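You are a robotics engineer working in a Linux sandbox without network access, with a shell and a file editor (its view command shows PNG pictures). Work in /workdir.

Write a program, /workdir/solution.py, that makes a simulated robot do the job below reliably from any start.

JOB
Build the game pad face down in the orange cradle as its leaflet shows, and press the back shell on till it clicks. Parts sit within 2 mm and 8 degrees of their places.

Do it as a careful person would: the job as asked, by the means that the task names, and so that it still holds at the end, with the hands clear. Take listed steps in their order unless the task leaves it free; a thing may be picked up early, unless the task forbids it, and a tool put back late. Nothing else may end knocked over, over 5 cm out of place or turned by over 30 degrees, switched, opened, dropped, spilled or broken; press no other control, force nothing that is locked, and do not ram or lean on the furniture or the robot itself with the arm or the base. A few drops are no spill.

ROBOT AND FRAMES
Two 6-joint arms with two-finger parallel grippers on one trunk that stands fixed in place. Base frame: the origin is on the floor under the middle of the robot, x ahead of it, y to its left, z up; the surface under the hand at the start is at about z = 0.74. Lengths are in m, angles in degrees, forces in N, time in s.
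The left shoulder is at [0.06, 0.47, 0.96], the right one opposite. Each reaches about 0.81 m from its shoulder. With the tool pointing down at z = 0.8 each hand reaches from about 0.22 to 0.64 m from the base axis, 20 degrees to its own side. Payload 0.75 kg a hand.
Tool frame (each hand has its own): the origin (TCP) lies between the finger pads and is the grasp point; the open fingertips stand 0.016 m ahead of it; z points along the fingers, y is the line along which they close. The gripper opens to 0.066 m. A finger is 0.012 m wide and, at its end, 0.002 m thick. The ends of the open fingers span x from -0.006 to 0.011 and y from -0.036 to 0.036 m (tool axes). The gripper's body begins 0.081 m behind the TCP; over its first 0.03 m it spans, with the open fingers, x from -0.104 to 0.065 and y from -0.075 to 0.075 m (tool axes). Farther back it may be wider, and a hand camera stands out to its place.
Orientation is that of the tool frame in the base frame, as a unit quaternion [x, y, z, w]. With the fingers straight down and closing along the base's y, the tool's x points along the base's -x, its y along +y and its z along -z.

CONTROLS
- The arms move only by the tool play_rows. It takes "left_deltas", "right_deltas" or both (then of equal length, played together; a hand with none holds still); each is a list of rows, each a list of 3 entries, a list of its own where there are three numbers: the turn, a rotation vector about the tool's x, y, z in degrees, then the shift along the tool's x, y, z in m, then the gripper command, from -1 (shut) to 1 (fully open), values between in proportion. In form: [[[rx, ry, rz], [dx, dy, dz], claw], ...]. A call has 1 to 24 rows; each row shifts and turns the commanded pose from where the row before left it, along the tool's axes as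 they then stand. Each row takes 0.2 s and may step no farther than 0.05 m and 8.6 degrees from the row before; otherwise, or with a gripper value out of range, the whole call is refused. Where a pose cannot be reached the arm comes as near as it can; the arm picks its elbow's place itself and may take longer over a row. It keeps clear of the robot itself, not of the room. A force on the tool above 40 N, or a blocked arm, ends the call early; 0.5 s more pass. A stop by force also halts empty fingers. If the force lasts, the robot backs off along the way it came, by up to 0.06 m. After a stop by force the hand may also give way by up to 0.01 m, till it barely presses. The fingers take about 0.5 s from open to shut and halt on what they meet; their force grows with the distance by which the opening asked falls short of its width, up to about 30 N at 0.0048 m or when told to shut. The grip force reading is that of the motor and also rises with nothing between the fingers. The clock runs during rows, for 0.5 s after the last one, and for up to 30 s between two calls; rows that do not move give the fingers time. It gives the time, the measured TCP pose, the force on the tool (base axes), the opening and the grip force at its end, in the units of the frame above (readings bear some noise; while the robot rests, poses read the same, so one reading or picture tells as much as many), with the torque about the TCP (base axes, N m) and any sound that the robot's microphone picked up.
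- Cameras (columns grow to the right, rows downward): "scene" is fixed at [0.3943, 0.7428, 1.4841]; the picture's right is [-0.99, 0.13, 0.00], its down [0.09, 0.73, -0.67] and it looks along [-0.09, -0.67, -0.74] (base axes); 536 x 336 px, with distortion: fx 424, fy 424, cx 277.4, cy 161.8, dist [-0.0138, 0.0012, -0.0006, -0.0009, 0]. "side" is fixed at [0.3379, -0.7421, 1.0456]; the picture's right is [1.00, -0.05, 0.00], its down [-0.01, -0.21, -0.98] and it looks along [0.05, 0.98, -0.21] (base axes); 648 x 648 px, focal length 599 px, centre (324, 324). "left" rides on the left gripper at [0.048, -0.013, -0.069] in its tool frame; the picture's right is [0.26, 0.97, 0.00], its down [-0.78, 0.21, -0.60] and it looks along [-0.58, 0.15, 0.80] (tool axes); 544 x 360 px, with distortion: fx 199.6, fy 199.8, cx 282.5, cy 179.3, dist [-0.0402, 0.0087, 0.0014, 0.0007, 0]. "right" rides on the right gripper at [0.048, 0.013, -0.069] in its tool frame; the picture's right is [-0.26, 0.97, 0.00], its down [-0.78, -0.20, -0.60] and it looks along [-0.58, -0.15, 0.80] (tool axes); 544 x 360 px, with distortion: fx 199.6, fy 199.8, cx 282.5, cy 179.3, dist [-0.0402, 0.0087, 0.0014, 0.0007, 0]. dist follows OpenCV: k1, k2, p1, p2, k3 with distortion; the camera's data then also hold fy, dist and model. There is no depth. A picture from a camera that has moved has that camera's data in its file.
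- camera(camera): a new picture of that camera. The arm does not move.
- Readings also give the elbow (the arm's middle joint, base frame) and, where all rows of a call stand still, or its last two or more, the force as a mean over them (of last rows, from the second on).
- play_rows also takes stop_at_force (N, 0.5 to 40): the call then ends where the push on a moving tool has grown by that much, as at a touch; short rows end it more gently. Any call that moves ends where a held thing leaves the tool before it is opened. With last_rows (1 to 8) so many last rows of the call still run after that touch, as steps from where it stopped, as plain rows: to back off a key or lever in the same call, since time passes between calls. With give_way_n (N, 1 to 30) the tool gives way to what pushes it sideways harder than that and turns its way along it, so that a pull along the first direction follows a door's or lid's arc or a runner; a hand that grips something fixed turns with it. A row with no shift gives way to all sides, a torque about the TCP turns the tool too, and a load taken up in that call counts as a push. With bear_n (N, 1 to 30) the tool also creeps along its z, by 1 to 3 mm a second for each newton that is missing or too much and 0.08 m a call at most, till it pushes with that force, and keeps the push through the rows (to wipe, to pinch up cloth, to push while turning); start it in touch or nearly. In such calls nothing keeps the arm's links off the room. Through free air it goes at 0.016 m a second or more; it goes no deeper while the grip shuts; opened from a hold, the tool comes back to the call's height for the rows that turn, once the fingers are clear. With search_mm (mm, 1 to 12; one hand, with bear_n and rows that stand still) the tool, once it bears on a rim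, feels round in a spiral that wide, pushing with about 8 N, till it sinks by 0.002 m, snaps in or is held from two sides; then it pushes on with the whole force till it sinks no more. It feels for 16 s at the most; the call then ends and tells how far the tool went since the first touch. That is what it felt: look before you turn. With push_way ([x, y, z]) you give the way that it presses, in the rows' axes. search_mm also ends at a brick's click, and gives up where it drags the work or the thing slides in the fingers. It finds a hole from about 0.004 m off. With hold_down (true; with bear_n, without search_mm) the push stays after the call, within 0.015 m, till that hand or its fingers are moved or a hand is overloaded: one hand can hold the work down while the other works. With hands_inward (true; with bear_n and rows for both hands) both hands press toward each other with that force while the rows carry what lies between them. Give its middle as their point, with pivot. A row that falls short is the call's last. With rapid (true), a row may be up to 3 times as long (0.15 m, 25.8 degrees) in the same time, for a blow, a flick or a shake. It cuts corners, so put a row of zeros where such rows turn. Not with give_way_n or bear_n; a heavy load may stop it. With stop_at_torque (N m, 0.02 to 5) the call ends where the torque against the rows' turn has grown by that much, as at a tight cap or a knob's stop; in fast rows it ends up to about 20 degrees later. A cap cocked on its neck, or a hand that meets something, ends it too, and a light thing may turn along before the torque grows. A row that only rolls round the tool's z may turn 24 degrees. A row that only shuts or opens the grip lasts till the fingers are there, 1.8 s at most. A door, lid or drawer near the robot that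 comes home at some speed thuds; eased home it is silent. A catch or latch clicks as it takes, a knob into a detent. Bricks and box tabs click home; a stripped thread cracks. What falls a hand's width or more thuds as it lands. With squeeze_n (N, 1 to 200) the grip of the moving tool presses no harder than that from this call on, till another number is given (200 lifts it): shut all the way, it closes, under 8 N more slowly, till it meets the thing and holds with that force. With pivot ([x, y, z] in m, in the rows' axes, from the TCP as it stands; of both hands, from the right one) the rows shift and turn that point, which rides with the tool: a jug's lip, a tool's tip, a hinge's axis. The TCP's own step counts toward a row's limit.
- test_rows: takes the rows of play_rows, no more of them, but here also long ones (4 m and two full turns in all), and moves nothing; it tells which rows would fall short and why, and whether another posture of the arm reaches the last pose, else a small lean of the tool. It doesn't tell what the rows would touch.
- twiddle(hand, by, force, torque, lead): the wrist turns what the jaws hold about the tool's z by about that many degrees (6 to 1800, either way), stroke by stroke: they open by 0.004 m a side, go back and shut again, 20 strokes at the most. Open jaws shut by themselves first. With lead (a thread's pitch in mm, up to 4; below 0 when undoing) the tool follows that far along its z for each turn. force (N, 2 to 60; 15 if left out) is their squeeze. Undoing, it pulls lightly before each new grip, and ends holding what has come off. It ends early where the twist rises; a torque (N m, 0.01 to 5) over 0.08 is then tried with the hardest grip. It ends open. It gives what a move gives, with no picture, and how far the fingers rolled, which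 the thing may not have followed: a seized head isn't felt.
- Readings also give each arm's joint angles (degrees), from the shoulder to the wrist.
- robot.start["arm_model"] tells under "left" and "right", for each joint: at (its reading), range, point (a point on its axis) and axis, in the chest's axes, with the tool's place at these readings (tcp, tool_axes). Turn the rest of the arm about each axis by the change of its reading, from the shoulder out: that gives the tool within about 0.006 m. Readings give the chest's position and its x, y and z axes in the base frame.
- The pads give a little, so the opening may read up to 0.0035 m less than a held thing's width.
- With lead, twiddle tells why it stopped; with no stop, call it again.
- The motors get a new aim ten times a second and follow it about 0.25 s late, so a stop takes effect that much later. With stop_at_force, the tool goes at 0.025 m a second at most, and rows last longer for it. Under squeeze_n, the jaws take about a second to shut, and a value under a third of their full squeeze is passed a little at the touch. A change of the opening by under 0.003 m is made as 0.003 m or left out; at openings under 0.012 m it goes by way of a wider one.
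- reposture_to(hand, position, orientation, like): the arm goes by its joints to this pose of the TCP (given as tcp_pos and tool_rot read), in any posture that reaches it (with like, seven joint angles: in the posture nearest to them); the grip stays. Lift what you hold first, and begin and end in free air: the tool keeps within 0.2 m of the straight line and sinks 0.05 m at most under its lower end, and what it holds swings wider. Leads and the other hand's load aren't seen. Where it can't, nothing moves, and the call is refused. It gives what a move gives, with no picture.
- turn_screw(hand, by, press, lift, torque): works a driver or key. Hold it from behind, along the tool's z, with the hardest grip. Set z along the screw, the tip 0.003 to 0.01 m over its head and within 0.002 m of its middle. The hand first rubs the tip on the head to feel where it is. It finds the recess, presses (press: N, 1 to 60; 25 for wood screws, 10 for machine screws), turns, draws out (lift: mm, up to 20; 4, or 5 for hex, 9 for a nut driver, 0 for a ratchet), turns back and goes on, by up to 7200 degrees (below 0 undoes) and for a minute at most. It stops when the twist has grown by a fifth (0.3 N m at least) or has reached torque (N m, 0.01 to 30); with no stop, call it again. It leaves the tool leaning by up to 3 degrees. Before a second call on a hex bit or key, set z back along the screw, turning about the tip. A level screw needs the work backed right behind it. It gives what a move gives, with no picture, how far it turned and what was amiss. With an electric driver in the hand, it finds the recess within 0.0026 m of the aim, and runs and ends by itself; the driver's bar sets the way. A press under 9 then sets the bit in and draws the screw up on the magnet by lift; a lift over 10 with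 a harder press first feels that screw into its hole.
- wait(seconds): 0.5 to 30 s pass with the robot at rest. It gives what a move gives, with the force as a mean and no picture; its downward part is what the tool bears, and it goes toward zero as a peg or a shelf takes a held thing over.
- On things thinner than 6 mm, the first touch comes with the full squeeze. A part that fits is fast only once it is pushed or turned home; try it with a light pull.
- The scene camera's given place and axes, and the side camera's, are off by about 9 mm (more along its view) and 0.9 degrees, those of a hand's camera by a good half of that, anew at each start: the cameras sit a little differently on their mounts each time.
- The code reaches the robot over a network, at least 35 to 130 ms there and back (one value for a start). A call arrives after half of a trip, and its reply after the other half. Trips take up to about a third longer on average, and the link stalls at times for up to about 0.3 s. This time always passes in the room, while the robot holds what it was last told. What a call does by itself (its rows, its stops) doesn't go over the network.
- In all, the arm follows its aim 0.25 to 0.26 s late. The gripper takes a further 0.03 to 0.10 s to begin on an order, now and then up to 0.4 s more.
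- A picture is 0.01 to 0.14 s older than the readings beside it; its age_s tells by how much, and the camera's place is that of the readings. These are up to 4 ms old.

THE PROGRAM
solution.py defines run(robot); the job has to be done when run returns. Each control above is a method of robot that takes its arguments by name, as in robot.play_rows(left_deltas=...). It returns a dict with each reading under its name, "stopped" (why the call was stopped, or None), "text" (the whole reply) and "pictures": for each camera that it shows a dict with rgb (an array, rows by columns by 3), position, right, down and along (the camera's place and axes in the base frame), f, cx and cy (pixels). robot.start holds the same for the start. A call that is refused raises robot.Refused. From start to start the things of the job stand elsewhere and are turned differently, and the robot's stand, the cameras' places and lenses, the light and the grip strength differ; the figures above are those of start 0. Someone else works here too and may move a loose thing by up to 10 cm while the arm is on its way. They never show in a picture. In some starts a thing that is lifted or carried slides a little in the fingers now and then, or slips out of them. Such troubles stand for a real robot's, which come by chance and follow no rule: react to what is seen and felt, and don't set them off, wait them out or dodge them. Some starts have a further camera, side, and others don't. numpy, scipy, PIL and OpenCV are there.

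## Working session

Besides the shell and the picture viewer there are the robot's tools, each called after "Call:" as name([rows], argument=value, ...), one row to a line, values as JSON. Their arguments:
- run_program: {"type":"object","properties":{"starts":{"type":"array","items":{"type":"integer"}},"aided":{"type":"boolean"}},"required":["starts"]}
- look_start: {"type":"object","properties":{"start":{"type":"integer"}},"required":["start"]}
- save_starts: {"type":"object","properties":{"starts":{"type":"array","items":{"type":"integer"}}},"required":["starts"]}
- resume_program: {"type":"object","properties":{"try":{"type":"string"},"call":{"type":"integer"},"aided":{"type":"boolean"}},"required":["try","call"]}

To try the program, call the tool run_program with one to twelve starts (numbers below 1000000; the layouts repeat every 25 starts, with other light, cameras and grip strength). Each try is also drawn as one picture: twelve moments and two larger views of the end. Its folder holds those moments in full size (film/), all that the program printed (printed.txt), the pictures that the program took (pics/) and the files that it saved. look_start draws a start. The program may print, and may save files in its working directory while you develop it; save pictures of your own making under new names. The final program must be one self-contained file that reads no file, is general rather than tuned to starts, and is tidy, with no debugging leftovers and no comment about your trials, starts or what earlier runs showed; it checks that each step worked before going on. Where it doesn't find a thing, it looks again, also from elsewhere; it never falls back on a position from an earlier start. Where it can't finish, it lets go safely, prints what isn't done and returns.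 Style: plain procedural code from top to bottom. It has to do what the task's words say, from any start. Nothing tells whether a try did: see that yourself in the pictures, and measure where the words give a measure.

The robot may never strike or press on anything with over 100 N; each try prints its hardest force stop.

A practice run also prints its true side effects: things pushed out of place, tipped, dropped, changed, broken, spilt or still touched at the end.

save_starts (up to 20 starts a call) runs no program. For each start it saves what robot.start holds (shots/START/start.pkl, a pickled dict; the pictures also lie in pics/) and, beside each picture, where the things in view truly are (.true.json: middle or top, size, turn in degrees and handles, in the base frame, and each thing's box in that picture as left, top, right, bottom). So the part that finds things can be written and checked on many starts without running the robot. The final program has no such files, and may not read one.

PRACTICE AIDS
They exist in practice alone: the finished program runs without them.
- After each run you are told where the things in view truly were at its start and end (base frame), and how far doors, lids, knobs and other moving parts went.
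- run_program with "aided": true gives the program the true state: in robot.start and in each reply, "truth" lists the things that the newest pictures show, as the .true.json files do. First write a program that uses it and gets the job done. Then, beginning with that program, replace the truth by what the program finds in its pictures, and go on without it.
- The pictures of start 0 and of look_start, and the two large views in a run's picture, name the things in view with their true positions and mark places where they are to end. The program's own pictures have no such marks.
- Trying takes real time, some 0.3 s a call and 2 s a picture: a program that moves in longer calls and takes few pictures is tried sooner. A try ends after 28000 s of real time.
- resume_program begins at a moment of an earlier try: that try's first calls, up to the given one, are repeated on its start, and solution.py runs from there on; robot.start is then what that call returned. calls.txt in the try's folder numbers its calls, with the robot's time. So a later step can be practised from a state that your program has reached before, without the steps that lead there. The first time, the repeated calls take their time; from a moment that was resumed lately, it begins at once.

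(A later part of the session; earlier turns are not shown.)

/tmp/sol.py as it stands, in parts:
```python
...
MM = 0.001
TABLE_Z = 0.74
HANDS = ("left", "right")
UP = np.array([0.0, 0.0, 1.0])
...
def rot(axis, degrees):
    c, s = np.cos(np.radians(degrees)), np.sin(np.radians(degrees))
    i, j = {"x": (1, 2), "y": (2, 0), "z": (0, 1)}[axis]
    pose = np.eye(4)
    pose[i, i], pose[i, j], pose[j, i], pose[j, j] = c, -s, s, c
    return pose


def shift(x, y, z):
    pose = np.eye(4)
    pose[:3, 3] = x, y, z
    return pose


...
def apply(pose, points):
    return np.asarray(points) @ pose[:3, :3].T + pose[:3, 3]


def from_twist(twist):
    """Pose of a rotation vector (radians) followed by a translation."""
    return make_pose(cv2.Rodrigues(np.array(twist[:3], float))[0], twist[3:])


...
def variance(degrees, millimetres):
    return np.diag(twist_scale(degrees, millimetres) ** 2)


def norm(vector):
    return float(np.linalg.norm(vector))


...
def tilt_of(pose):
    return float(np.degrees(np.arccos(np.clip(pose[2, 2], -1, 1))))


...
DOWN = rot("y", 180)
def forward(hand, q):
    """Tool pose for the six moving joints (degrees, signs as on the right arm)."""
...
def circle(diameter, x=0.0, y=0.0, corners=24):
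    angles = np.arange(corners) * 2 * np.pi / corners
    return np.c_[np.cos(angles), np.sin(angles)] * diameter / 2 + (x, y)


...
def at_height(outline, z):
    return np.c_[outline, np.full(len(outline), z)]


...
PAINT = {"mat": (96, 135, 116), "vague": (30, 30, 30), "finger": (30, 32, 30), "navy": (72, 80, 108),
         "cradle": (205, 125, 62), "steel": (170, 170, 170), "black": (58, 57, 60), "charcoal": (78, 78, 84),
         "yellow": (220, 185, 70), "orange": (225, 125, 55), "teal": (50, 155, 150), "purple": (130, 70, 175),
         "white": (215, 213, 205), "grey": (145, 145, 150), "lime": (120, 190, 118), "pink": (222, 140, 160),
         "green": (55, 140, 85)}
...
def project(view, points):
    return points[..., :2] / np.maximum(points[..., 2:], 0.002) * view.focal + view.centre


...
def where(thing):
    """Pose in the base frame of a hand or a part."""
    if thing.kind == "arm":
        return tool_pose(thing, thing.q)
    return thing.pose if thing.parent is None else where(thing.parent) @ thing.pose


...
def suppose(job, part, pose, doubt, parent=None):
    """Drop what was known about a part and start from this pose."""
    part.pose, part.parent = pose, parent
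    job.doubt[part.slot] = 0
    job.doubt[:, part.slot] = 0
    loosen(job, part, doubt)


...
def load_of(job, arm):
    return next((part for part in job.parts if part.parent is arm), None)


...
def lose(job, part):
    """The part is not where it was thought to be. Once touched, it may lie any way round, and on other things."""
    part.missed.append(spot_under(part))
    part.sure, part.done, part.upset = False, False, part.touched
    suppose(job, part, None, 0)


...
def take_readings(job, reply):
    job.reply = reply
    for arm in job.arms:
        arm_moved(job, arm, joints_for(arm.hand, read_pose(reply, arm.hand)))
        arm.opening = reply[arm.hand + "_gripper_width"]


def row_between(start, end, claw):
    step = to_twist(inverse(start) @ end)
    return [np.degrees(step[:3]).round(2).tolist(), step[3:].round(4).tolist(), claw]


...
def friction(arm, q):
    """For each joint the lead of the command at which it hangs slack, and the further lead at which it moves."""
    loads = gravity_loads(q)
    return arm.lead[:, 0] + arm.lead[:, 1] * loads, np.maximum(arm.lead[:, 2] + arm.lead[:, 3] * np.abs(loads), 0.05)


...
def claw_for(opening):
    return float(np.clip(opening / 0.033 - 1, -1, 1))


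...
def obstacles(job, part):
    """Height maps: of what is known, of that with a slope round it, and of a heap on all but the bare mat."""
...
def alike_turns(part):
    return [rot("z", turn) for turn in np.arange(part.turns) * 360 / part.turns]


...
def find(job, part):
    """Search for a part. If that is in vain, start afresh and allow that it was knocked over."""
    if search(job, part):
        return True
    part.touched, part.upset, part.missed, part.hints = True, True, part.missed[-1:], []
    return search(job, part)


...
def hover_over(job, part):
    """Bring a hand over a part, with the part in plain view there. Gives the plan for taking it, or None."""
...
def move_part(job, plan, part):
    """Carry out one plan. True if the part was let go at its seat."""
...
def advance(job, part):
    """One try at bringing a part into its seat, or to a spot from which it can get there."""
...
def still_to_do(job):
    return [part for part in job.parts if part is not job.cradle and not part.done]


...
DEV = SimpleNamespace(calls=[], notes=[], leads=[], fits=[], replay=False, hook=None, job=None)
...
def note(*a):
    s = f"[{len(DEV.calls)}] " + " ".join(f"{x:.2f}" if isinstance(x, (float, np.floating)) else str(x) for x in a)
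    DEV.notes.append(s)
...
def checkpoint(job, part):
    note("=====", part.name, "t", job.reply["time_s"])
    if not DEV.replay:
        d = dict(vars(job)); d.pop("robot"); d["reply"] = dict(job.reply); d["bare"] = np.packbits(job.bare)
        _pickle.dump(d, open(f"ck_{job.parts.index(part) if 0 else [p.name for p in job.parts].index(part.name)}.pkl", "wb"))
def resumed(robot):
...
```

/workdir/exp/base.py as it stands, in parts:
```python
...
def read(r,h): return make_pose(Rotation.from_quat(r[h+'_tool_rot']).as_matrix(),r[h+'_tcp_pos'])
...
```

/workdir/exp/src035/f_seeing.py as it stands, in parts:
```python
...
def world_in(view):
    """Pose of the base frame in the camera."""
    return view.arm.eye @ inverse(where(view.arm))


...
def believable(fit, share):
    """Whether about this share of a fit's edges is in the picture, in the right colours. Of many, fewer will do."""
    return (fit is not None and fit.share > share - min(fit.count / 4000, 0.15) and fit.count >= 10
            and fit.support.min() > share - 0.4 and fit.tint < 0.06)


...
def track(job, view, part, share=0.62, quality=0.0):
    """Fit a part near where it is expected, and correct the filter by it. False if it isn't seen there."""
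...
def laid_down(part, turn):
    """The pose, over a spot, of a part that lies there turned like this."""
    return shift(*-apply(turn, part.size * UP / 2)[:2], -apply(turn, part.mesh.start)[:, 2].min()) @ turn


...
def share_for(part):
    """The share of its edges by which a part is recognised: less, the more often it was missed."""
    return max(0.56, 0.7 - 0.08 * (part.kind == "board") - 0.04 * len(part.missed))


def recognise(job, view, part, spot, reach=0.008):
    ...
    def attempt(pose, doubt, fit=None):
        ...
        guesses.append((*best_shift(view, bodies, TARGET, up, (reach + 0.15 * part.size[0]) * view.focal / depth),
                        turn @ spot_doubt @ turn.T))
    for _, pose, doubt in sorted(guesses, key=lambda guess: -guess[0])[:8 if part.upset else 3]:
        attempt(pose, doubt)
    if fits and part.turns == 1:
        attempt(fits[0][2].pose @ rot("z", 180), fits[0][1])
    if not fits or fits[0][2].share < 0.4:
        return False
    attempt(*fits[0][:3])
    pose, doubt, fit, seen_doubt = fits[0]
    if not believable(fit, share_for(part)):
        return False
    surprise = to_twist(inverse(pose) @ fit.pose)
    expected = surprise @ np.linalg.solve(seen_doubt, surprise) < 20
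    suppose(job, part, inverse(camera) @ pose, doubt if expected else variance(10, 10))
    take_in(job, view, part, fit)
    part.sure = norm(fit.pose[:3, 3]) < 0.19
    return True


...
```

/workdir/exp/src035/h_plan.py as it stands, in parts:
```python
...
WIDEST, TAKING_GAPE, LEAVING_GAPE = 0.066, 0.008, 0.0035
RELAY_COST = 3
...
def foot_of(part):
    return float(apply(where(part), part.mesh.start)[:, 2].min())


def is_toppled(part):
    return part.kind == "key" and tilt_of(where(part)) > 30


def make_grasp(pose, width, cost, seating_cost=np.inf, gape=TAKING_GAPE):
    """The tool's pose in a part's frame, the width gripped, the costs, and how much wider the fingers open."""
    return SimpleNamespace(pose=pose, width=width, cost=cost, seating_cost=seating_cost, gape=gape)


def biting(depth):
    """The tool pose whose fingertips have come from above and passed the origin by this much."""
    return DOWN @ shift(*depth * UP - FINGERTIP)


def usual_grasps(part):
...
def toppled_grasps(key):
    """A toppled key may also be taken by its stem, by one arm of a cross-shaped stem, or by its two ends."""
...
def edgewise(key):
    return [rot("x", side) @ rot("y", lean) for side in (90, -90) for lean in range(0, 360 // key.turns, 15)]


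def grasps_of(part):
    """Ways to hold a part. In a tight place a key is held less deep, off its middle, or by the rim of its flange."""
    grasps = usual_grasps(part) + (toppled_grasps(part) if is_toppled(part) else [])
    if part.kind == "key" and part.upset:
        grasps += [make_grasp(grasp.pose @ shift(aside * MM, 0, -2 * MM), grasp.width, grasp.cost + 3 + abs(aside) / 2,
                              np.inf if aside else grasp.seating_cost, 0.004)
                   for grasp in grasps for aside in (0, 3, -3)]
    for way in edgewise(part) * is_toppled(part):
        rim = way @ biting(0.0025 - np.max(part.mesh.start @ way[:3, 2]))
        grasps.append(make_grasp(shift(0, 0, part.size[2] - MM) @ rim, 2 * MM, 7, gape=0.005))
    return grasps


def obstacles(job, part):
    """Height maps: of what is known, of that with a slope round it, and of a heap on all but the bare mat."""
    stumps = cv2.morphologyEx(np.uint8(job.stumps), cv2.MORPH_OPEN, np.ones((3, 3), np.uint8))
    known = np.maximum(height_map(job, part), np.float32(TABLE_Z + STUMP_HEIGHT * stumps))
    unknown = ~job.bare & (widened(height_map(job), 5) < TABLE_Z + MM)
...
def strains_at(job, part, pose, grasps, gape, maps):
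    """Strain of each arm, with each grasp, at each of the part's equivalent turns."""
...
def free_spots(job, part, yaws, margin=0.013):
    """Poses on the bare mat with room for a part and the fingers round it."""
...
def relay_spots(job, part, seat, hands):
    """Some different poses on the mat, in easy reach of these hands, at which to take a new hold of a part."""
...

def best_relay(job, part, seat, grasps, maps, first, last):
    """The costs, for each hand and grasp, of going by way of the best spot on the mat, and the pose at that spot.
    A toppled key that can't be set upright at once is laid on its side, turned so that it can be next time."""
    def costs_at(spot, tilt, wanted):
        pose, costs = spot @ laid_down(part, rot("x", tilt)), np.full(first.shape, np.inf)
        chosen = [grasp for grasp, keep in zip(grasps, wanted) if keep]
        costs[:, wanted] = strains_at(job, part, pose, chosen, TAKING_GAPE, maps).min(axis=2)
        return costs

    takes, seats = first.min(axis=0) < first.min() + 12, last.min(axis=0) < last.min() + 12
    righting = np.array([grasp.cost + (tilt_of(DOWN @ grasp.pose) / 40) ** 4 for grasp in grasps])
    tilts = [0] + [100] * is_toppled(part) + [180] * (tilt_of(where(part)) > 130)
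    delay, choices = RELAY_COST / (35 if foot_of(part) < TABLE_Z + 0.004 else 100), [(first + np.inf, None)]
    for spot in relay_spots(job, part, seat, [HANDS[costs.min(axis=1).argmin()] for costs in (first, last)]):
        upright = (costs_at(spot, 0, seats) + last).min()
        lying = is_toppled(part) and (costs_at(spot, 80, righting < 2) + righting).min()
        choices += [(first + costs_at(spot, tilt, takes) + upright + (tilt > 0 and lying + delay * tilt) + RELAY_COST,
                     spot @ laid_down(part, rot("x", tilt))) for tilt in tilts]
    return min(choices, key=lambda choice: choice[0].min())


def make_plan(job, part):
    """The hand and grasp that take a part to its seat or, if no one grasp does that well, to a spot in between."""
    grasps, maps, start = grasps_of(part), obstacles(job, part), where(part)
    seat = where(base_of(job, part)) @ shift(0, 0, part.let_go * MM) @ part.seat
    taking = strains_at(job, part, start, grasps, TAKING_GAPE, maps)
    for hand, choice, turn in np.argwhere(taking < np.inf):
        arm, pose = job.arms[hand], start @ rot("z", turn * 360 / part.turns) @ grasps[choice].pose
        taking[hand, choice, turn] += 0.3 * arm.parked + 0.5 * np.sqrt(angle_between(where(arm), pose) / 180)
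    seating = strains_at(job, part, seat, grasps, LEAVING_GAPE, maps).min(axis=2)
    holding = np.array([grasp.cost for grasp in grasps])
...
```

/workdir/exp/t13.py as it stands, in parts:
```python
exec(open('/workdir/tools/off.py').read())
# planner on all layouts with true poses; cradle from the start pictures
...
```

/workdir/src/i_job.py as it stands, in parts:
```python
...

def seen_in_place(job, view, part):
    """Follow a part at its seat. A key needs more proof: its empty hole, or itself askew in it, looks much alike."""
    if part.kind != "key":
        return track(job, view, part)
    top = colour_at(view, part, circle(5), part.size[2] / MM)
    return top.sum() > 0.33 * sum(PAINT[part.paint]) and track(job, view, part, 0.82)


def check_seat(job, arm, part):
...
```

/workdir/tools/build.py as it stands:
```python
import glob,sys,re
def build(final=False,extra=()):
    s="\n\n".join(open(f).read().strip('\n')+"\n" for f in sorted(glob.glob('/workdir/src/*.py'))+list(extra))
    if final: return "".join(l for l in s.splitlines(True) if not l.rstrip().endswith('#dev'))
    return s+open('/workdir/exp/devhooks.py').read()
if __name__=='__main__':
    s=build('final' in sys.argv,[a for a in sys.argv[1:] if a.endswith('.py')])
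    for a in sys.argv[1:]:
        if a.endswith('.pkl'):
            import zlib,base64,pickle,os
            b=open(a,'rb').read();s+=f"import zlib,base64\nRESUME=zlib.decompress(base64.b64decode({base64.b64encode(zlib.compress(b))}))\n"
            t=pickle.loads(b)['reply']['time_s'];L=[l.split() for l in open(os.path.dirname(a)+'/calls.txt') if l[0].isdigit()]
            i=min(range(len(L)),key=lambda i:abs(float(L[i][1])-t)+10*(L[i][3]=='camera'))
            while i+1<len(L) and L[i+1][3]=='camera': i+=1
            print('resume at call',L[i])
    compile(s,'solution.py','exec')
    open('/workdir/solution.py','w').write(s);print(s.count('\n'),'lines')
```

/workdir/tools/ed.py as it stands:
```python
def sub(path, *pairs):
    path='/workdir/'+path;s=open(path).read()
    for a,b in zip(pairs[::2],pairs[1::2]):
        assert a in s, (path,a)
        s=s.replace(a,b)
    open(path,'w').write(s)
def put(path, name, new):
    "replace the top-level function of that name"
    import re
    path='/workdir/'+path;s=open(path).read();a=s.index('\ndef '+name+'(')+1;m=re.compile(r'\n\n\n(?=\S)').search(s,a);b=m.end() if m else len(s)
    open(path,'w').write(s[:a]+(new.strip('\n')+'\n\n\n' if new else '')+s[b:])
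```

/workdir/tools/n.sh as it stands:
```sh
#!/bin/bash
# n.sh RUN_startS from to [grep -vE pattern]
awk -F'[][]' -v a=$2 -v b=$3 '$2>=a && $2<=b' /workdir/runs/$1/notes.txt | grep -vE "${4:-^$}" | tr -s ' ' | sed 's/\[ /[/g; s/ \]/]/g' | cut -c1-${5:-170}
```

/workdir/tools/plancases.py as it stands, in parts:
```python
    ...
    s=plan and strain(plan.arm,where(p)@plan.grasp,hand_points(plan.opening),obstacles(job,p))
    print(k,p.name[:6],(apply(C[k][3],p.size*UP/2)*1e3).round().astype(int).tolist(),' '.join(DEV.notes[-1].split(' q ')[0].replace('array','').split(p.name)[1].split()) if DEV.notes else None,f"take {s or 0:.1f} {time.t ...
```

```bash
cd /workdir && export OMP_NUM_THREADS=1 OPENBLAS_NUM_THREADS=1 && rm -rf exp/src036 && cp -r src exp/src036 && python - <<'E'
exec(open('tools/ed.py').read())
put('src/f_seeing.py','colour_at','''
def sample(view, pose, points):
    return cv2.remap(view.image, np.float32([project(view, apply(pose, points))]), None, cv2.INTER_LINEAR)[0]


def colour_at(view, part, outline, height):
    """The colour that a picture shows along an outline on a part, at this height (mm) in the part's frame."""
    return np.median(sample(view, world_in(view) @ where(part), at_height(outline, height) * MM), axis=0)


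def shows_contacts(view, pad, pose):
    """Whether the picture is dark where a pad has its contacts, at this pose in the camera. Its back is plain."""
    contacts = pad.mesh.middle[np.isclose(pad.mesh.middle[:, 2], pad.size[2])]
    return np.median(sample(view, pose, contacts).sum(axis=1)) < 0.7 * sample(view, pose, [2 * MM * UP]).sum()
''')
sub('src/f_seeing.py','''    attempt(*fits[0][:3])
    pose, doubt, fit, seen_doubt = fits[0]
    if not believable(fit, share_for(part)):
        return False
''','''    attempt(*fits[0][:3])
    face_down = part.kind == "pad" and part.upset and not shows_contacts(view, part, fits[0][2].pose)
    if face_down:
        back, doubt, fits[:] = fits[0][2].pose @ shift(0, 0, 2 * MM), fits[0][1], []
        for axis in "xy":
            attempt(back @ rot(axis, 180), doubt)
    if not fits or not believable(fits[0][2], share_for(part) + 0.12 * face_down):
        return False
    pose, doubt, fit, seen_doubt = fits[0]
''')
put('src/i_job.py','seen_in_place','''
def seen_in_place(job, view, part):
    """Follow a part at its seat. A key needs more proof: its empty hole, or itself askew in it, looks much alike."""
    if part.kind == "key":
        top = colour_at(view, part, circle(5), part.size[2] / MM)
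        return top.sum() > 0.33 * sum(PAINT[part.paint]) and track(job, view, part, 0.82)
    return track(job, view, part) and (part.kind != "pad" or shows_contacts(view, part, world_in(view) @ where(part)))
''')
sub('src/h_plan.py','''    return part.kind == "key" and tilt_of(where(part)) > 30
''','''    return tilt_of(where(part)) > (30 if part.kind == "key" else 55)
''')
put('src/h_plan.py','grasps_of','''
def grasps_of(part):
    """Ways to hold a part. In a tight place a key is held less deep, off its middle, or by the rim of its flange."""
    grasps = usual_grasps(part)
    if part.kind != "key":
        return grasps
    if is_toppled(part):
        grasps += toppled_grasps(part)
    if part.upset:
        grasps += [make_grasp(grasp.pose @ shift(aside * MM, 0, -2 * MM), grasp.width, grasp.cost + 3 + abs(aside) / 2,
                              np.inf if aside else grasp.seating_cost, 0.004)
                   for grasp in grasps for aside in (0, 3, -3)]
    for way in edgewise(part) * is_toppled(part):
        rim = way @ biting(0.0025 - np.max(part.mesh.start @ way[:3, 2]))
        grasps.append(make_grasp(shift(0, 0, part.size[2] - MM) @ rim, 2 * MM, 7, gape=0.005))
    return grasps
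''')
put('src/h_plan.py','best_relay','''
def best_relay(job, part, seat, grasps, maps, first, last):
    """The costs, for each hand and grasp, of going by way of the best spot on the mat, and the pose at that spot."""
    def costs_at(spot, turn, wanted):
        pose, costs = spot @ laid_down(part, turn), np.full(first.shape, np.inf)
        chosen = [grasp for grasp, keep in zip(grasps, wanted) if keep]
        costs[:, wanted] = strains_at(job, part, pose, chosen, TAKING_GAPE, maps).min(axis=2)
        return costs

    def halfway_turns(spot):
        """How to lay what can't be set upright at once, and the further cost: a key on its side, to be righted next
        time; a pad on its edge, to tip over face up; or either still upside down, where there is room to go on."""
        if part.kind == "key":
            righting = np.array([grasp.cost for grasp in grasps]) + (leans / 40) ** 4
            further = (costs_at(spot, rot("x", 80), righting < 2) + righting).min()
            turns = [(rot("x", 100), further + 100 * delay)]
        else:
            further = costs_at(spot, rot("x", 180), np.abs(leans - 135) < 7).min() + 2 * RELAY_COST
            turns = [(rot(axis, tilt), 0) for axis in "xy" for tilt in (73, -73)]
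        return turns + [(rot("x", 180), further + 180 * delay)] * (tilt_of(where(part)) > 130)

    takes, seats = first.min(axis=0) < first.min() + 12, last.min(axis=0) < last.min() + 12
    leans = np.array([tilt_of(DOWN @ grasp.pose) for grasp in grasps])
    delay, choices = RELAY_COST / (35 if foot_of(part) < TABLE_Z + 0.004 else 100), [(first + np.inf, None)]
    for spot in relay_spots(job, part, seat, [HANDS[costs.min(axis=1).argmin()] for costs in (first, last)]):
        onward = (costs_at(spot, np.eye(4), seats) + last).min() + RELAY_COST
        for turn, further in [(np.eye(4), 0)] + (halfway_turns(spot) if is_toppled(part) else []):
            choices.append((first + costs_at(spot, turn, takes) + further + onward, spot @ laid_down(part, turn)))
    return min(choices, key=lambda choice: choice[0].min())
''')
E
cat > /tmp/flip.py <<'E'
exec(open('/workdir/tools/off.py').read())
rng=np.random.default_rng(1)
for k in range(12):
    i=9+k%3;d=sorted(glob.glob('/workdir/runs/035_*'))[k]
    RESUME=open(f'{d}/ck_{i}.pkl','rb').read();job=resumed(None);p=job.parts[i];p.upset=p.touched=True;job.stumps[:]=False;job.failed=[]
    if k%4==3: T=where(job.shell)@p.seat@shift(0,0,.003)@rot('y',180)
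    else:
        S=free_spots(job,p,[rng.uniform(0,360)],.002);T=S[rng.integers(len(S))]@laid_down(p,rot('x',180))
    suppose(job,p,T,variance(1,1));t=time.time();DEV.notes.clear();plan=make_plan(job,p)
    print(k,T[:3,3].round(3),DEV.notes[-1][4:].replace('array','') if DEV.notes else None,f"{time.time()-t:.0f}s")
E
python /tmp/flip.py
```

```text
0 [ 0.54 -0.14  0.74] plan menu contact pad right w26.0 g8 c0.0 lean 166 tilt 180 cost 28.00 spot (([0.36, 0.05]), 180) q [ 37.  52.  68. -10.  49.  39.] 1s
1 [ 0.58 -0.12  0.74] plan direction contact pad right w46.0 g8 c0.1 lean 138 tilt 180 cost 14.15 spot (([ 0.53, -0.23]), 73) q [28. 49. 86. 71. 16. 92.] 1s
2 [0.36 0.05 0.74] plan button contact pad left w38.0 g8 c0.0 lean 138 tilt 180 cost 9.29 spot (([0.46, 0.27]), 73) q [-39.  45.  95. -65.  44. -60.] 1s
3 [0.46 0.04 0.77] plan menu contact pad left w36.0 g8 c0.8 lean 138 tilt 180 cost 10.38 spot (([0.46, 0.19]), 73) q [-61.  49.  80.  58.  43.  78.] 1s
4 [ 0.37 -0.01  0.74] plan direction contact pad left w38.0 g8 c0.2 lean 138 tilt 180 cost 10.76 spot (([0.35, 0.  ]), 73) q [-43.  56.  72. -53.  53. -72.] 1s
5 [0.37 0.14 0.74] plan button contact pad left w38.0 g8 c0.0 lean 138 tilt 180 cost 10.46 spot (([0.52, 0.26]), 73) q [-30.  54.  75. -35.  79. -42.] 1s
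6 [0.4  0.24 0.74] plan menu contact pad left w26.0 g8 c0.0 lean 124 tilt 180 cost 12.74 spot (([ 0.41, -0.06]), 73) q [ -60.   40.  123.   89.   54. -158.] 1s
7 [ 0.47 -0.1   0.77] plan direction contact pad right w38.0 g8 c0.2 lean 180 tilt 180 cost 19.28 spot (([ 0.36, -0.07]), 180) q [42. 51. 63.  0. 66. 41.] 1s
8 [ 0.56 -0.06  0.74] plan button contact pad right w46.0 g8 c0.1 lean 138 tilt 180 cost 37.86 spot (([0.58, 0.  ]), 180) q [ 47.  56.  70. -54.  30.  79.] 1s
9 [0.5  0.   0.74] plan menu contact pad left w36.0 g8 c0.0 lean 138 tilt 180 cost 10.13 spot (([0.4, 0. ]), 73) q [-38.  55.  72. -57.  29. -97.] 1s
10 [0.43 0.04 0.74] plan direction contact pad left w38.0 g8 c0.0 lean 138 tilt 180 cost 10.55 spot (([0.4 , 0.06]), 73) q [-64.  64.  54.  45.  71.  68.] 1s
11 [ 0.52 -0.02  0.77] plan button contact pad left w38.0 g8 c0.2 lean 138 tilt 180 cost 14.30 spot (([0.42, 0.06]), 73) q [-58.  66.  45.  45.  53.  99.] 1s
```

```bash
cd /workdir && export OMP_NUM_THREADS=1 OPENBLAS_NUM_THREADS=1 && cat > exp/flips.py <<'E'
def flip_plan(job, part):
    rng = np.random.default_rng(len(part.name) + int(job.robot.start["pictures"]["left"]["rgb"].sum()))
    grasps, maps, start = [g for g in usual_grasps(part) if 39 < tilt_of(DOWN @ g.pose)], obstacles(job, part), where(part)
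    taking = strains_at(job, part, start, grasps, TAKING_GAPE, maps)
    first = taking.min(axis=2) + [g.cost for g in grasps]
    spots = free_spots(job, part, range(0, 360, 40), 0.02)
    best = []
    for i in rng.permutation(len(spots))[:20]:
        for axis, tilt in product("xy", (107, -107)):
            pose = spots[i] @ laid_down(part, rot(axis, tilt))
            best.append((first + strains_at(job, part, pose, grasps, TAKING_GAPE, maps).min(axis=2), pose))
    costs, spot = min(best, key=lambda b: b[0].min())
    if costs.min() > 24: return _make_plan(job, part)
    hand, choice = np.unravel_index(costs.argmin(), costs.shape)
    grasp, turn = grasps[choice], alike_turns(part)[taking[hand, choice].argmin()]
    note("flip", part.name, costs.min())
    return SimpleNamespace(arm=job.arms[hand], grasp=turn @ grasp.pose, width=grasp.width, start=start,
                           opening=grasp.width + grasp.gape, spot=spot, strain=0)
_make_plan = make_plan
def assemble(job):
    global make_plan
    for part in job.parts:
        part.done = part.kind in ("key", "board", "lid")
    while still_to_do(job):
        part = still_to_do(job)[0]
        if not part.tries: checkpoint(job, part)
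        part.tries += 1
        if part.tries > 9 or not find(job, part):
            note("GAVE UP", part.name); print("gave up", part.name)
            if part is job.shell: return
            part.done = True
            continue
        if part.kind == "pad" and part.tries == 1:
            make_plan = flip_plan
            plan = hover_over(job, part)
            make_plan = _make_plan
            if plan and plan.spot is not None and tilt_of(plan.spot) > 90:
                move_part(job, plan, part)
                note("FORCED DROP", part.name, "[]")
                if part.pose is not None: lose(job, part)
            continue
        job.parts[-1].done = False
        advance(job, part)
        job.parts[-1].done = True
E
python tools/build.py exp/flips.py
```

```text
2237 lines
```

Call:
run_program(starts=[400,401,402,403,404,405], aided=true)

```text
start 400: the program ran to its end; ended at 288 s after 184 calls; force stops 0; side effects: none; picture: runs/036_start400/film.png
truly, at the start (base frame, m): front shell middle [0.373, 0.131, 0.752], turned -89.0 degrees; direction key middle [0.48, 0.376, 0.747], turned 54.0 degrees; pad button middle [0.243, 0.045, 0.747], turned 41.0 degrees; pad button middle [0.535, 0.14, 0.747], turned -109.0 degrees; pad button middle [0.576, -0.074, 0.747], turned 21.0 degrees; pad button middle [0.291, -0.179, 0.747], turned 47.0 degrees; menu key middle [0.542, -0.031, 0.747], turned 83.0 degrees; menu key middle [0.336, 0.267, 0.747], turned 60.0 degrees; direction contact pad middle [0.382, 0.313, 0.742], turned -91.0 degrees; button contact pad middle [0.254, 0.179, 0.748], turned -77.0 degrees; menu contact pad middle [0.304, 0.068, 0.742], turned -69.0 degrees; pad circuit board middle [0.275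, -0.066, 0.753], turned -83.0 degrees; back shell middle [0.375, -0.085, 0.748], turned -76.0 degrees; pink cloth middle [0.466, 0.483, 0.759], its own corners [[0.438, 0.445, 0.741], [0.393, 0.515, 0.76], [0.396, 0.458, 0.757], [0.597, 0.42, 0.757]], 23% lying open; clock oscillator middle [0.415, -0.275, 0.751], turned -90.0 degrees; program chip middle [0.47, -0.275, 0.749], turned -90.0 degrees
truly, at the end (base frame, m): front shell middle [0.463, 0.035, 0.763], turned -90.0 degrees; direction key middle [0.48, 0.376, 0.747], turned 54.0 degrees; pad button middle [0.243, 0.045, 0.747], turned 41.0 degrees; pad button middle [0.535, 0.14, 0.747], turned -109.0 degrees; pad button middle [0.576, -0.074, 0.747], turned 21.0 degrees; pad button middle [0.291, -0.179, 0.747], turned 47.0 degrees; menu key middle [0.542, -0.031, 0.747], turned 83.0 degrees; menu key middle [0.336, 0.267, 0.747], turned 60.0 degrees; direction contact pad middle [0.463, -0.01, 0.765], turned 90.0 degrees; button contact pad middle [0.463, 0.08, 0.765], turned 90.0 degrees; menu contact pad middle [0.458, 0.035, 0.764], turned -90.0 degrees; pad circuit board middle [0.275, -0.066, 0.753], turned -83.0 degrees; back shell middle [0.375, -0.085, 0.748], turned -76.0 degrees; memory module middle [0.36, -0.435, 0.757], turned -90.0 degrees; memory module middle [0.415, -0.435, 0.757], turned -90.0 degrees; relay middle [0.415, -0.34, 0.758], turned -90.0 degrees
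The game pad is built and its back shell has clicked home.

start 401: the program ran to its end; ended at 360 s after 227 calls; force stops 0; side effects: none; picture: runs/036_start401/film.png
truly, at the start (base frame, m): front shell middle [0.358, 0.082, 0.752], turned -96.0 degrees; direction key middle [0.479, 0.237, 0.747], turned -80.0 degrees; pad button middle [0.227, -0.079, 0.747], turned 67.0 degrees; pad button middle [0.455, 0.12, 0.747], turned -156.0 degrees; pad button middle [0.354, -0.24, 0.747], turned 46.0 degrees; pad button middle [0.513, -0.125, 0.747], turned -52.0 degrees; menu key middle [0.323, 0.219, 0.747], turned 103.0 degrees; menu key middle [0.557, 0.007, 0.747], turned 53.0 degrees; direction contact pad middle [0.263, 0.099, 0.75], turned -70.0 degrees; button contact pad middle [0.279, 0.027, 0.75], turned -87.0 degrees; menu contact pad middle [0.247, -0.031, 0.742], turned -111.0 degrees; pad circuit board middle [0.265, -0.186, 0.753], turned -73.0 degrees; back shell middle [0.358, -0.111, 0.748], turned 88.0 degrees; pink cloth middle [0.466, 0.383, 0.759], its own corners [[0.438, 0.345, 0.741], [0.393, 0.415, 0.76], [0.396, 0.358, 0.757], [0.597, 0.32, 0.757]], 23% lying open; clock oscillator middle [0.415, -0.375, 0.751], turned -90.0 degrees; program chip middle [0.47, -0.375, 0.749], turned -90.0 degrees
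truly, at the end (base frame, m): front shell middle [0.463, -0.065, 0.763], turned -90.0 degrees; direction key middle [0.479, 0.237, 0.747], turned -80.0 degrees; pad button middle [0.227, -0.079, 0.747], turned 67.0 degrees; pad button middle [0.455, 0.12, 0.747], turned -156.0 degrees; pad button middle [0.354, -0.24, 0.747], turned 46.0 degrees; pad button middle [0.513, -0.125, 0.747], turned -52.0 degrees; menu key middle [0.323, 0.219, 0.747], turned 103.0 degrees; menu key middle [0.557, 0.007, 0.747], turned 53.0 degrees; direction contact pad middle [0.463, -0.11, 0.765], turned -90.0 degrees; button contact pad middle [0.464, -0.02, 0.765], turned -90.0 degrees; menu contact pad middle [0.458, -0.065, 0.764], turned -90.0 degrees; pad circuit board middle [0.265, -0.186, 0.753], turned -73.0 degrees; back shell middle [0.358, -0.111, 0.748], turned 88.0 degrees; relay middle [0.415, -0.44, 0.758], turned -90.0 degrees; memory module middle [0.36, -0.535, 0.757], turned -90.0 degrees; clock oscillator middle [0.415, -0.375, 0.751], turned -90.0 degrees
The game pad is built and its back shell has clicked home.

start 402: the program ran to its end; ended at 425 s after 253 calls; force stops 0; side effects: none; picture: runs/036_start402/film.png
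truly, at the start (base frame, m): front shell middle [0.391, 0.059, 0.752], turned -91.0 degrees; direction key middle [0.294, 0.199, 0.747], turned 86.0 degrees; pad button middle [0.283, -0.276, 0.747], turned -124.0 degrees; pad button middle [0.571, -0.028, 0.747], turned 9.0 degrees; pad button middle [0.332, 0.135, 0.747], turned -47.0 degrees; pad button middle [0.547, 0.04, 0.747], turned 56.0 degrees; menu key middle [0.496, 0.182, 0.747], turned -68.0 degrees; menu key middle [0.367, 0.17, 0.747], turned 17.0 degrees; direction contact pad middle [0.278, 0.1, 0.75], turned -80.0 degrees; button contact pad middle [0.261, 0.032, 0.75], turned -102.0 degrees; menu contact pad middle [0.323, 0.041, 0.742], turned -94.0 degrees; pad circuit board middle [0.278, -0.161, 0.753], turned -95.0 degrees; back shell middle [0.362, -0.204, 0.748], turned -85.0 degrees; clock oscillator middle [0.415, -0.375, 0.751], turned -90.0 degrees; pink cloth middle [0.466, 0.383, 0.759], its own corners [[0.438, 0.344, 0.741], [0.393, 0.415, 0.76], [0.396, 0.357, 0.757], [0.597, 0.319, 0.757]], 23% lying open; program chip middle [0.47, -0.375, 0.749], turned -90.0 degrees
truly, at the end (base frame, m): front shell middle [0.463, -0.065, 0.763], turned -90.0 degrees; direction key middle [0.294, 0.199, 0.747], turned 86.0 degrees; pad button middle [0.283, -0.276, 0.747], turned -124.0 degrees; pad button middle [0.571, -0.028, 0.747], turned 9.0 degrees; pad button middle [0.332, 0.135, 0.747], turned -47.0 degrees; pad button middle [0.547, 0.04, 0.747], turned 56.0 degrees; menu key middle [0.496, 0.182, 0.747], turned -68.0 degrees; menu key middle [0.367, 0.17, 0.747], turned 17.0 degrees; direction contact pad middle [0.463, -0.11, 0.765], turned -90.0 degrees; button contact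 pad middle [0.463, -0.02, 0.765], turned 90.0 degrees; menu contact pad middle [0.458, -0.065, 0.764], turned -90.0 degrees; pad circuit board middle [0.278, -0.161, 0.753], turned -95.0 degrees; back shell middle [0.362, -0.204, 0.748], turned -85.0 degrees; relay middle [0.415, -0.44, 0.758], turned -90.0 degrees; memory module middle [0.36, -0.535, 0.757], turned -90.0 degrees; clock oscillator middle [0.415, -0.375, 0.751], turned -90.0 degrees
The game pad is built and its back shell has clicked home.

start 403: the program ran to its end; ended at 398 s after 252 calls; force stops 0; side effects: none; picture: runs/036_start403/film.png
truly, at the start (base frame, m): front shell middle [0.437, 0.163, 0.752], turned -103.0 degrees; direction key middle [0.592, -0.025, 0.747], turned 121.0 degrees; pad button middle [0.28, 0.04, 0.747], turned 29.0 degrees; pad button middle [0.445, -0.175, 0.747], turned -163.0 degrees; pad button middle [0.612, 0.033, 0.747], turned 21.0 degrees; pad button middle [0.59, 0.114, 0.747], turned -19.0 degrees; menu key middle [0.563, -0.112, 0.747], turned 34.0 degrees; menu key middle [0.536, 0.183, 0.747], turned -168.0 degrees; direction contact pad middle [0.301, 0.25, 0.742], turned -77.0 degrees; button contact pad middle [0.335, 0.178, 0.748], turned -105.0 degrees; menu contact pad middle [0.336, 0.071, 0.748], turned -96.0 degrees; pad circuit board middle [0.311, -0.062, 0.753], turned -88.0 degrees; back shell middle [0.401, -0.061, 0.748], turned -84.0 degrees; clock oscillator middle [0.465, -0.275, 0.751], turned -90.0 degrees; relay middle [0.465, -0.34, 0.758], turned -90.0 degrees; program chip middle [0.52, -0.275, 0.749], turned -90.0 degrees
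truly, at the end (base frame, m): front shell middle [0.513, 0.035, 0.763], turned -90.0 degrees; direction key middle [0.592, -0.025, 0.747], turned 121.0 degrees; pad button middle [0.28, 0.04, 0.747], turned 29.0 degrees; pad button middle [0.445, -0.175, 0.747], turned -163.0 degrees; pad button middle [0.612, 0.033, 0.747], turned 21.0 degrees; pad button middle [0.59, 0.114, 0.747], turned -19.0 degrees; menu key middle [0.563, -0.112, 0.747], turned 34.0 degrees; menu key middle [0.536, 0.183, 0.747], turned -168.0 degrees; direction contact pad middle [0.513, -0.01, 0.765], turned 90.0 degrees; button contact pad middle [0.513, 0.08, 0.765], turned 90.0 degrees; menu contact pad middle [0.508, 0.035, 0.764], turned -90.0 degrees; pad circuit board middle [0.311, -0.062, 0.753], turned -88.0 degrees; back shell middle [0.401, -0.061, 0.748], turned -84.0 degrees; memory module middle [0.41, -0.435, 0.757], turned -90.0 degrees; memory module middle [0.465, -0.435, 0.757], turned -90.0 degrees; relay middle [0.465, -0.34, 0.758], turned -90.0 degrees
The game pad is built and its back shell has clicked home.

start 404: the program ran to its end; ended at 341 s after 229 calls; force stops 0; side effects: none; picture: runs/036_start404/film.png
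truly, at the start (base frame, m): front shell middle [0.443, 0.17, 0.752], turned -94.0 degrees; direction key middle [0.614, -0.145, 0.747], turned 80.0 degrees; pad button middle [0.557, -0.231, 0.747], turned -65.0 degrees; pad button middle [0.605, -0.05, 0.747], turned 147.0 degrees; pad button middle [0.39, -0.282, 0.747], turned -73.0 degrees; pad button middle [0.541, 0.094, 0.747], turned -74.0 degrees; menu key middle [0.279, 0.11, 0.747], turned -136.0 degrees; menu key middle [0.628, 0.13, 0.747], turned 43.0 degrees; direction contact pad middle [0.356, 0.125, 0.746], turned -73.0 degrees; button contact pad middle [0.326, 0.035, 0.75], turned -71.0 degrees; menu contact pad middle [0.418, -0.013, 0.742], turned -66.0 degrees; pad circuit board middle [0.305, -0.166, 0.753], turned -97.0 degrees; back shell middle [0.42, -0.14, 0.748], turned -79.0 degrees; pink cloth middle [0.516, 0.383, 0.759], its own corners [[0.488, 0.344, 0.741], [0.443, 0.415, 0.76], [0.446, 0.357, 0.757], [0.647, 0.319, 0.757]], 23% lying open; contact cleaner can middle [0.333, 0.615, 0.792], turned -90.0 degrees
truly, at the end (base frame, m): front shell middle [0.513, -0.065, 0.763], turned -90.0 degrees; direction key middle [0.614, -0.145, 0.747], turned 80.0 degrees; pad button middle [0.557, -0.231, 0.747], turned -65.0 degrees; pad button middle [0.605, -0.05, 0.747], turned 147.0 degrees; pad button middle [0.39, -0.282, 0.747], turned -73.0 degrees; pad button middle [0.541, 0.094, 0.747], turned -74.0 degrees; menu key middle [0.279, 0.11, 0.747], turned -136.0 degrees; menu key middle [0.628, 0.13, 0.747], turned 43.0 degrees; direction contact pad middle [0.513, -0.11, 0.765], turned -90.0 degrees; button contact pad middle [0.513, -0.019, 0.765], turned -90.0 degrees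; menu contact pad middle [0.508, -0.065, 0.764], turned -90.0 degrees; pad circuit board middle [0.305, -0.166, 0.753], turned -97.0 degrees; back shell middle [0.42, -0.14, 0.748], turned -79.0 degrees; memory module middle [0.41, -0.535, 0.757], turned -90.0 degrees; contact cleaner can middle [0.333, 0.615, 0.792], turned -90.0 degrees; relay middle [0.465, -0.44, 0.758], turned -90.0 degrees
The game pad is built and its back shell has clicked home.

start 405: the program ran to its end; ended at 452 s after 280 calls; force stops 0; side effects: none; picture: runs/036_start405/film.png
truly, at the start (base frame, m): front shell middle [0.408, 0.095, 0.752], turned -88.0 degrees; direction key middle [0.511, 0.219, 0.747], turned 161.0 degrees; pad button middle [0.478, 0.159, 0.747], turned 6.0 degrees; pad button middle [0.347, -0.184, 0.747], turned -23.0 degrees; pad button middle [0.588, -0.01, 0.747], turned 59.0 degrees; pad button middle [0.62, -0.046, 0.747], turned 71.0 degrees; menu key middle [0.346, 0.267, 0.747], turned 76.0 degrees; menu key middle [0.481, 0.277, 0.747], turned 54.0 degrees; direction contact pad middle [0.324, 0.215, 0.749], turned -88.0 degrees; button contact pad middle [0.414, 0.223, 0.742], turned -84.0 degrees; menu contact pad middle [0.321, 0.12, 0.75], turned -64.0 degrees; pad circuit board middle [0.321, -0.061, 0.753], turned -97.0 degrees; back shell middle [0.428, -0.117, 0.748], turned -87.0 degrees; clock oscillator middle [0.465, -0.275, 0.751], turned -90.0 degrees; program chip middle [0.52, -0.275, 0.749], turned -90.0 degrees; relay middle [0.465, -0.34, 0.758], turned -90.0 degrees
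truly, at the end (base frame, m): front shell middle [0.513, 0.035, 0.763], turned -90.0 degrees; direction key middle [0.511, 0.219, 0.747], turned 161.0 degrees; pad button middle [0.478, 0.159, 0.747], turned 6.0 degrees; pad button middle [0.347, -0.184, 0.747], turned -23.0 degrees; pad button middle [0.588, -0.01, 0.747], turned 59.0 degrees; pad button middle [0.62, -0.046, 0.747], turned 71.0 degrees; menu key middle [0.346, 0.267, 0.747], turned 76.0 degrees; menu key middle [0.481, 0.277, 0.747], turned 54.0 degrees; direction contact pad middle [0.513, -0.01, 0.765], turned 90.0 degrees; button contact pad middle [0.513, 0.081, 0.765], turned -90.0 degrees; menu contact pad middle [0.508, 0.036, 0.764], turned -90.0 degrees; pad circuit board middle [0.321, -0.061, 0.753], turned -97.0 degrees; back shell middle [0.428, -0.117, 0.748], turned -87.0 degrees; memory module middle [0.41, -0.435, 0.757], turned -90.0 degrees; memory module middle [0.465, -0.435, 0.757], turned -90.0 degrees; relay middle [0.465, -0.34, 0.758], turned -90.0 degrees
The game pad is built and its back shell has clicked home.
```

```bash
cd /workdir && python tools/dropsum.py 036 | cut -c1-260; grep -h "RESULT.*contact" runs/036_*/notes.txt | sed 's/\[[-0-9. ]*\] TRUE/TRUE/' | cut -c1-100; grep -c "flip " runs/036_*/notes.txt
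```

```text
start400 134 button contact pad  pw38.0g8t180/8 c D pw38.0g8t0/0 c g OK
start401 56 menu contact pad  pw36.0g8t1/1 c g OK
start401 107 direction contact pad  pw38.0g8t179/9 c D pw38.0g8t0/1 c g OK
start401 173 button contact pad  pw38.0g8t180/9 c D pw38.0g8t73/4 M pw38.0g8t0/1 c g OK
start402 63 menu contact pad  pw36.0g8t173/9 c D pw36.0g8t1/0 c g OK
start402 130 direction contact pad  pw38.0g8t180/8 c D pw38.0g8t73/4 M pw38.0g8t0/0 c g OK
start402 198 button contact pad  pw46.0g8t179/9 c D pw38.0g8t1/1 c g OK
start403 63 menu contact pad  pw26.0g8t173/10 c D pw26.0g8t73/4 M pw36.0g8t0/1 c g OK
start403 134 direction contact pad  pw46.0g8t180/11 c D pw38.0g8t0/3 c g OK
start403 203 button contact pad  pw46.0g8t180/8 c D pw46.0g8t73/4 M pw38.0g8t0/1 c g OK
start404 103 direction contact pad  pw46.0g8t0/5 c STOP st120 TRUE [373, 98, 742] y-19 t0 pw38.0g8t0/2 c g OK
start404 173 button contact pad  pw38.0g8t180/10 c D pw38.0g8t0/3 M pw38.0g8t0/2 c g OK
start405 59 menu contact pad  pw26.0g8t173/29 c D pw36.0g8t174/13 c D pw36.0g8t0/1 c g no OK
start405 152 direction contact pad  pw46.0g8t180/11 c D pw46.0g8t72/6 M pw38.0g8t0/3 c g OK
start405 230 button contact pad  pw38.0g8t180/9 c D pw38.0g8t73/3 M pw38.0g8t0/1 c g OK
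[68] RESULT menu contact pad False TRUE [458, 35, 764] y-90 t9
[70] RESULT menu contact pad True TRUE [458, 35, 764] y-90 t9
[112] RESULT direction contact pad True TRUE [463, -9, 765] y90 t0
[182] RESULT button contact pad True TRUE [463, 80, 765] y90 t0
[85] RESULT menu contact pad True TRUE [458, -65, 764] y-90 t6
[153] RESULT direction contact pad True TRUE [464, -109, 765] y-90 t0
[226] RESULT button contact pad True TRUE [464, -20, 765] y-90 t0
[109] RESULT menu contact pad True TRUE [458, -65, 764] y-90 t9
[177] RESULT direction contact pad True TRUE [464, -109, 765] y-90 t0
[251] RESULT button contact pad True TRUE [463, -20, 765] y90 t1
[112] RESULT menu contact pad True TRUE [508, 35, 764] y-90 t9
[182] RESULT direction contact pad True TRUE [513, -10, 765] y90 t0
[250] RESULT button contact pad True TRUE [513, 80, 765] y90 t0
[82] RESULT menu contact pad True TRUE [507, -65, 764] y-90 t6
[150] RESULT direction contact pad True TRUE [513, -110, 765] y-90 t0
[228] RESULT button contact pad True TRUE [513, -19, 765] y-90 t4
[131] RESULT menu contact pad False TRUE [508, 36, 764] y-90 t9
[133] RESULT menu contact pad True TRUE [508, 36, 764] y-90 t9
[204] RESULT direction contact pad True TRUE [513, -10, 765] y90 t0
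[278] RESULT button contact pad True TRUE [513, 81, 765] y-90 t4
runs/036_start400/notes.txt:9
runs/036_start401/notes.txt:9
runs/036_start402/notes.txt:9
runs/036_start403/notes.txt:9
runs/036_start404/notes.txt:6
runs/036_start405/notes.txt:10
```

```bash
cd /workdir && export OMP_NUM_THREADS=1 OPENBLAS_NUM_THREADS=1 && cp -r src exp/src037 && bash tools/n.sh 036_start404 108 121 "track\|recogn" 200 | tail -12; cat > exp/drops2.py <<'E'
_play, _travel = play, travel
_D = SimpleNamespace(dropped=set(), inside=False, rng=None)
def travel(job, arm, goal):
    _D.inside = True
    try: return _travel(job, arm, goal)
    finally: _D.inside = False
def play(job, arm, poses, **options):
    load = load_of(job, arm)
    if _D.rng is None: _D.rng = np.random.default_rng(int(job.robot.start["pictures"]["left"]["rgb"].sum()))
    if _D.inside and load and len(poses) > 5 and load.name not in _D.dropped:
        _D.dropped.add(load.name)
        if _D.rng.random() < (0.85 if load.kind != "shell" else 0.5):
            k = int(max(_D.rng.integers(2, len(poses) - 2, 2)))
            rows = []
            for i, pose in enumerate(poses[:k + 2]):
                rows.append(row_between(arm.command, pose, arm.claw if i < k else claw_for(arm.opening + 0.008)))
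                n = np.linalg.norm(rows[-1][0]); rows[-1][0] = (np.array(rows[-1][0]) * min(1, 8.5 / (n + 1e-9))).tolist()
                arm.command = arm.command @ from_twist(np.r_[np.radians(rows[-1][0]), rows[-1][1]])
            for first in range(0, len(rows), 24):
                take_readings(job, job.robot.play_rows(**{arm.hand + "_deltas": rows[first:first + 24]}))
            note("FORCED DROP", load.name, where(load)[:3, 3] * 1e3)
            arm.in_step = False
            if job.reply["stopped"]: arm.command = forward(arm.hand, arm.q + friction(arm, arm.q)[0])
            _play(job, arm, [arm.command])
            raise Dropped
    return _play(job, arm, poses, **options)
def assemble(job):
    for part in job.parts:
        part.done = part.done or part.kind == "key"
    while still_to_do(job):
        part = still_to_do(job)[0]
        if not part.tries: checkpoint(job, part)
        part.tries += 1
        if part.tries > 9 or not find(job, part):
            note("GAVE UP", part.name); print("gave up", part.name)
            return
        advance(job, part)
E
python tools/build.py exp/drops2.py
```

```text
[114] nudge [0.07 0.64 0.78 0.12 -1.49 -0.17] miss [0.05 -0.43 1.36]
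[115] nudge [0.07 -0.05 0.38 -0.07 -0.58 -0.04] miss [-0.63 0.33 -0.07]
[116] nudge [0. 0.29 0.03 0.09 -0.54 0.04] miss [-0.38 0.17 0.9]
[116] tips over table 1.21 part 1.82 0.29
[117] closed 44.50 of 46.00 force 8.90 [-2.9, 2.4, 5.2]
[118] nudge [-0. -1.44 0.02 -0.04 1.42 0.08] miss [0.04 0.74 -0.22]
[119] track menu contact pad none
[119] track front shell s1.00 q0.63 n13 t0.02 d0.31 [-0.09 -0.12 0.07 0.28 -0.25 -0.28]
[119] track direction contact pad s0.96 q0.63 n609 t0.01 d0.10 [0.25 -0.21 0.14 -0.53 -0.12 -1.13]
[120] TEXT play_rows stopped in row 10 (left hand): the held thing left the tool; the commanded pose is now the measured one
[120] STOP stopped in row 10 (left hand): the held thing left the tool; the commanded pose is now the measured one
[120] LOST direction contact pad TRUE [373, 98, 742] y-19 t0
2230 lines
```

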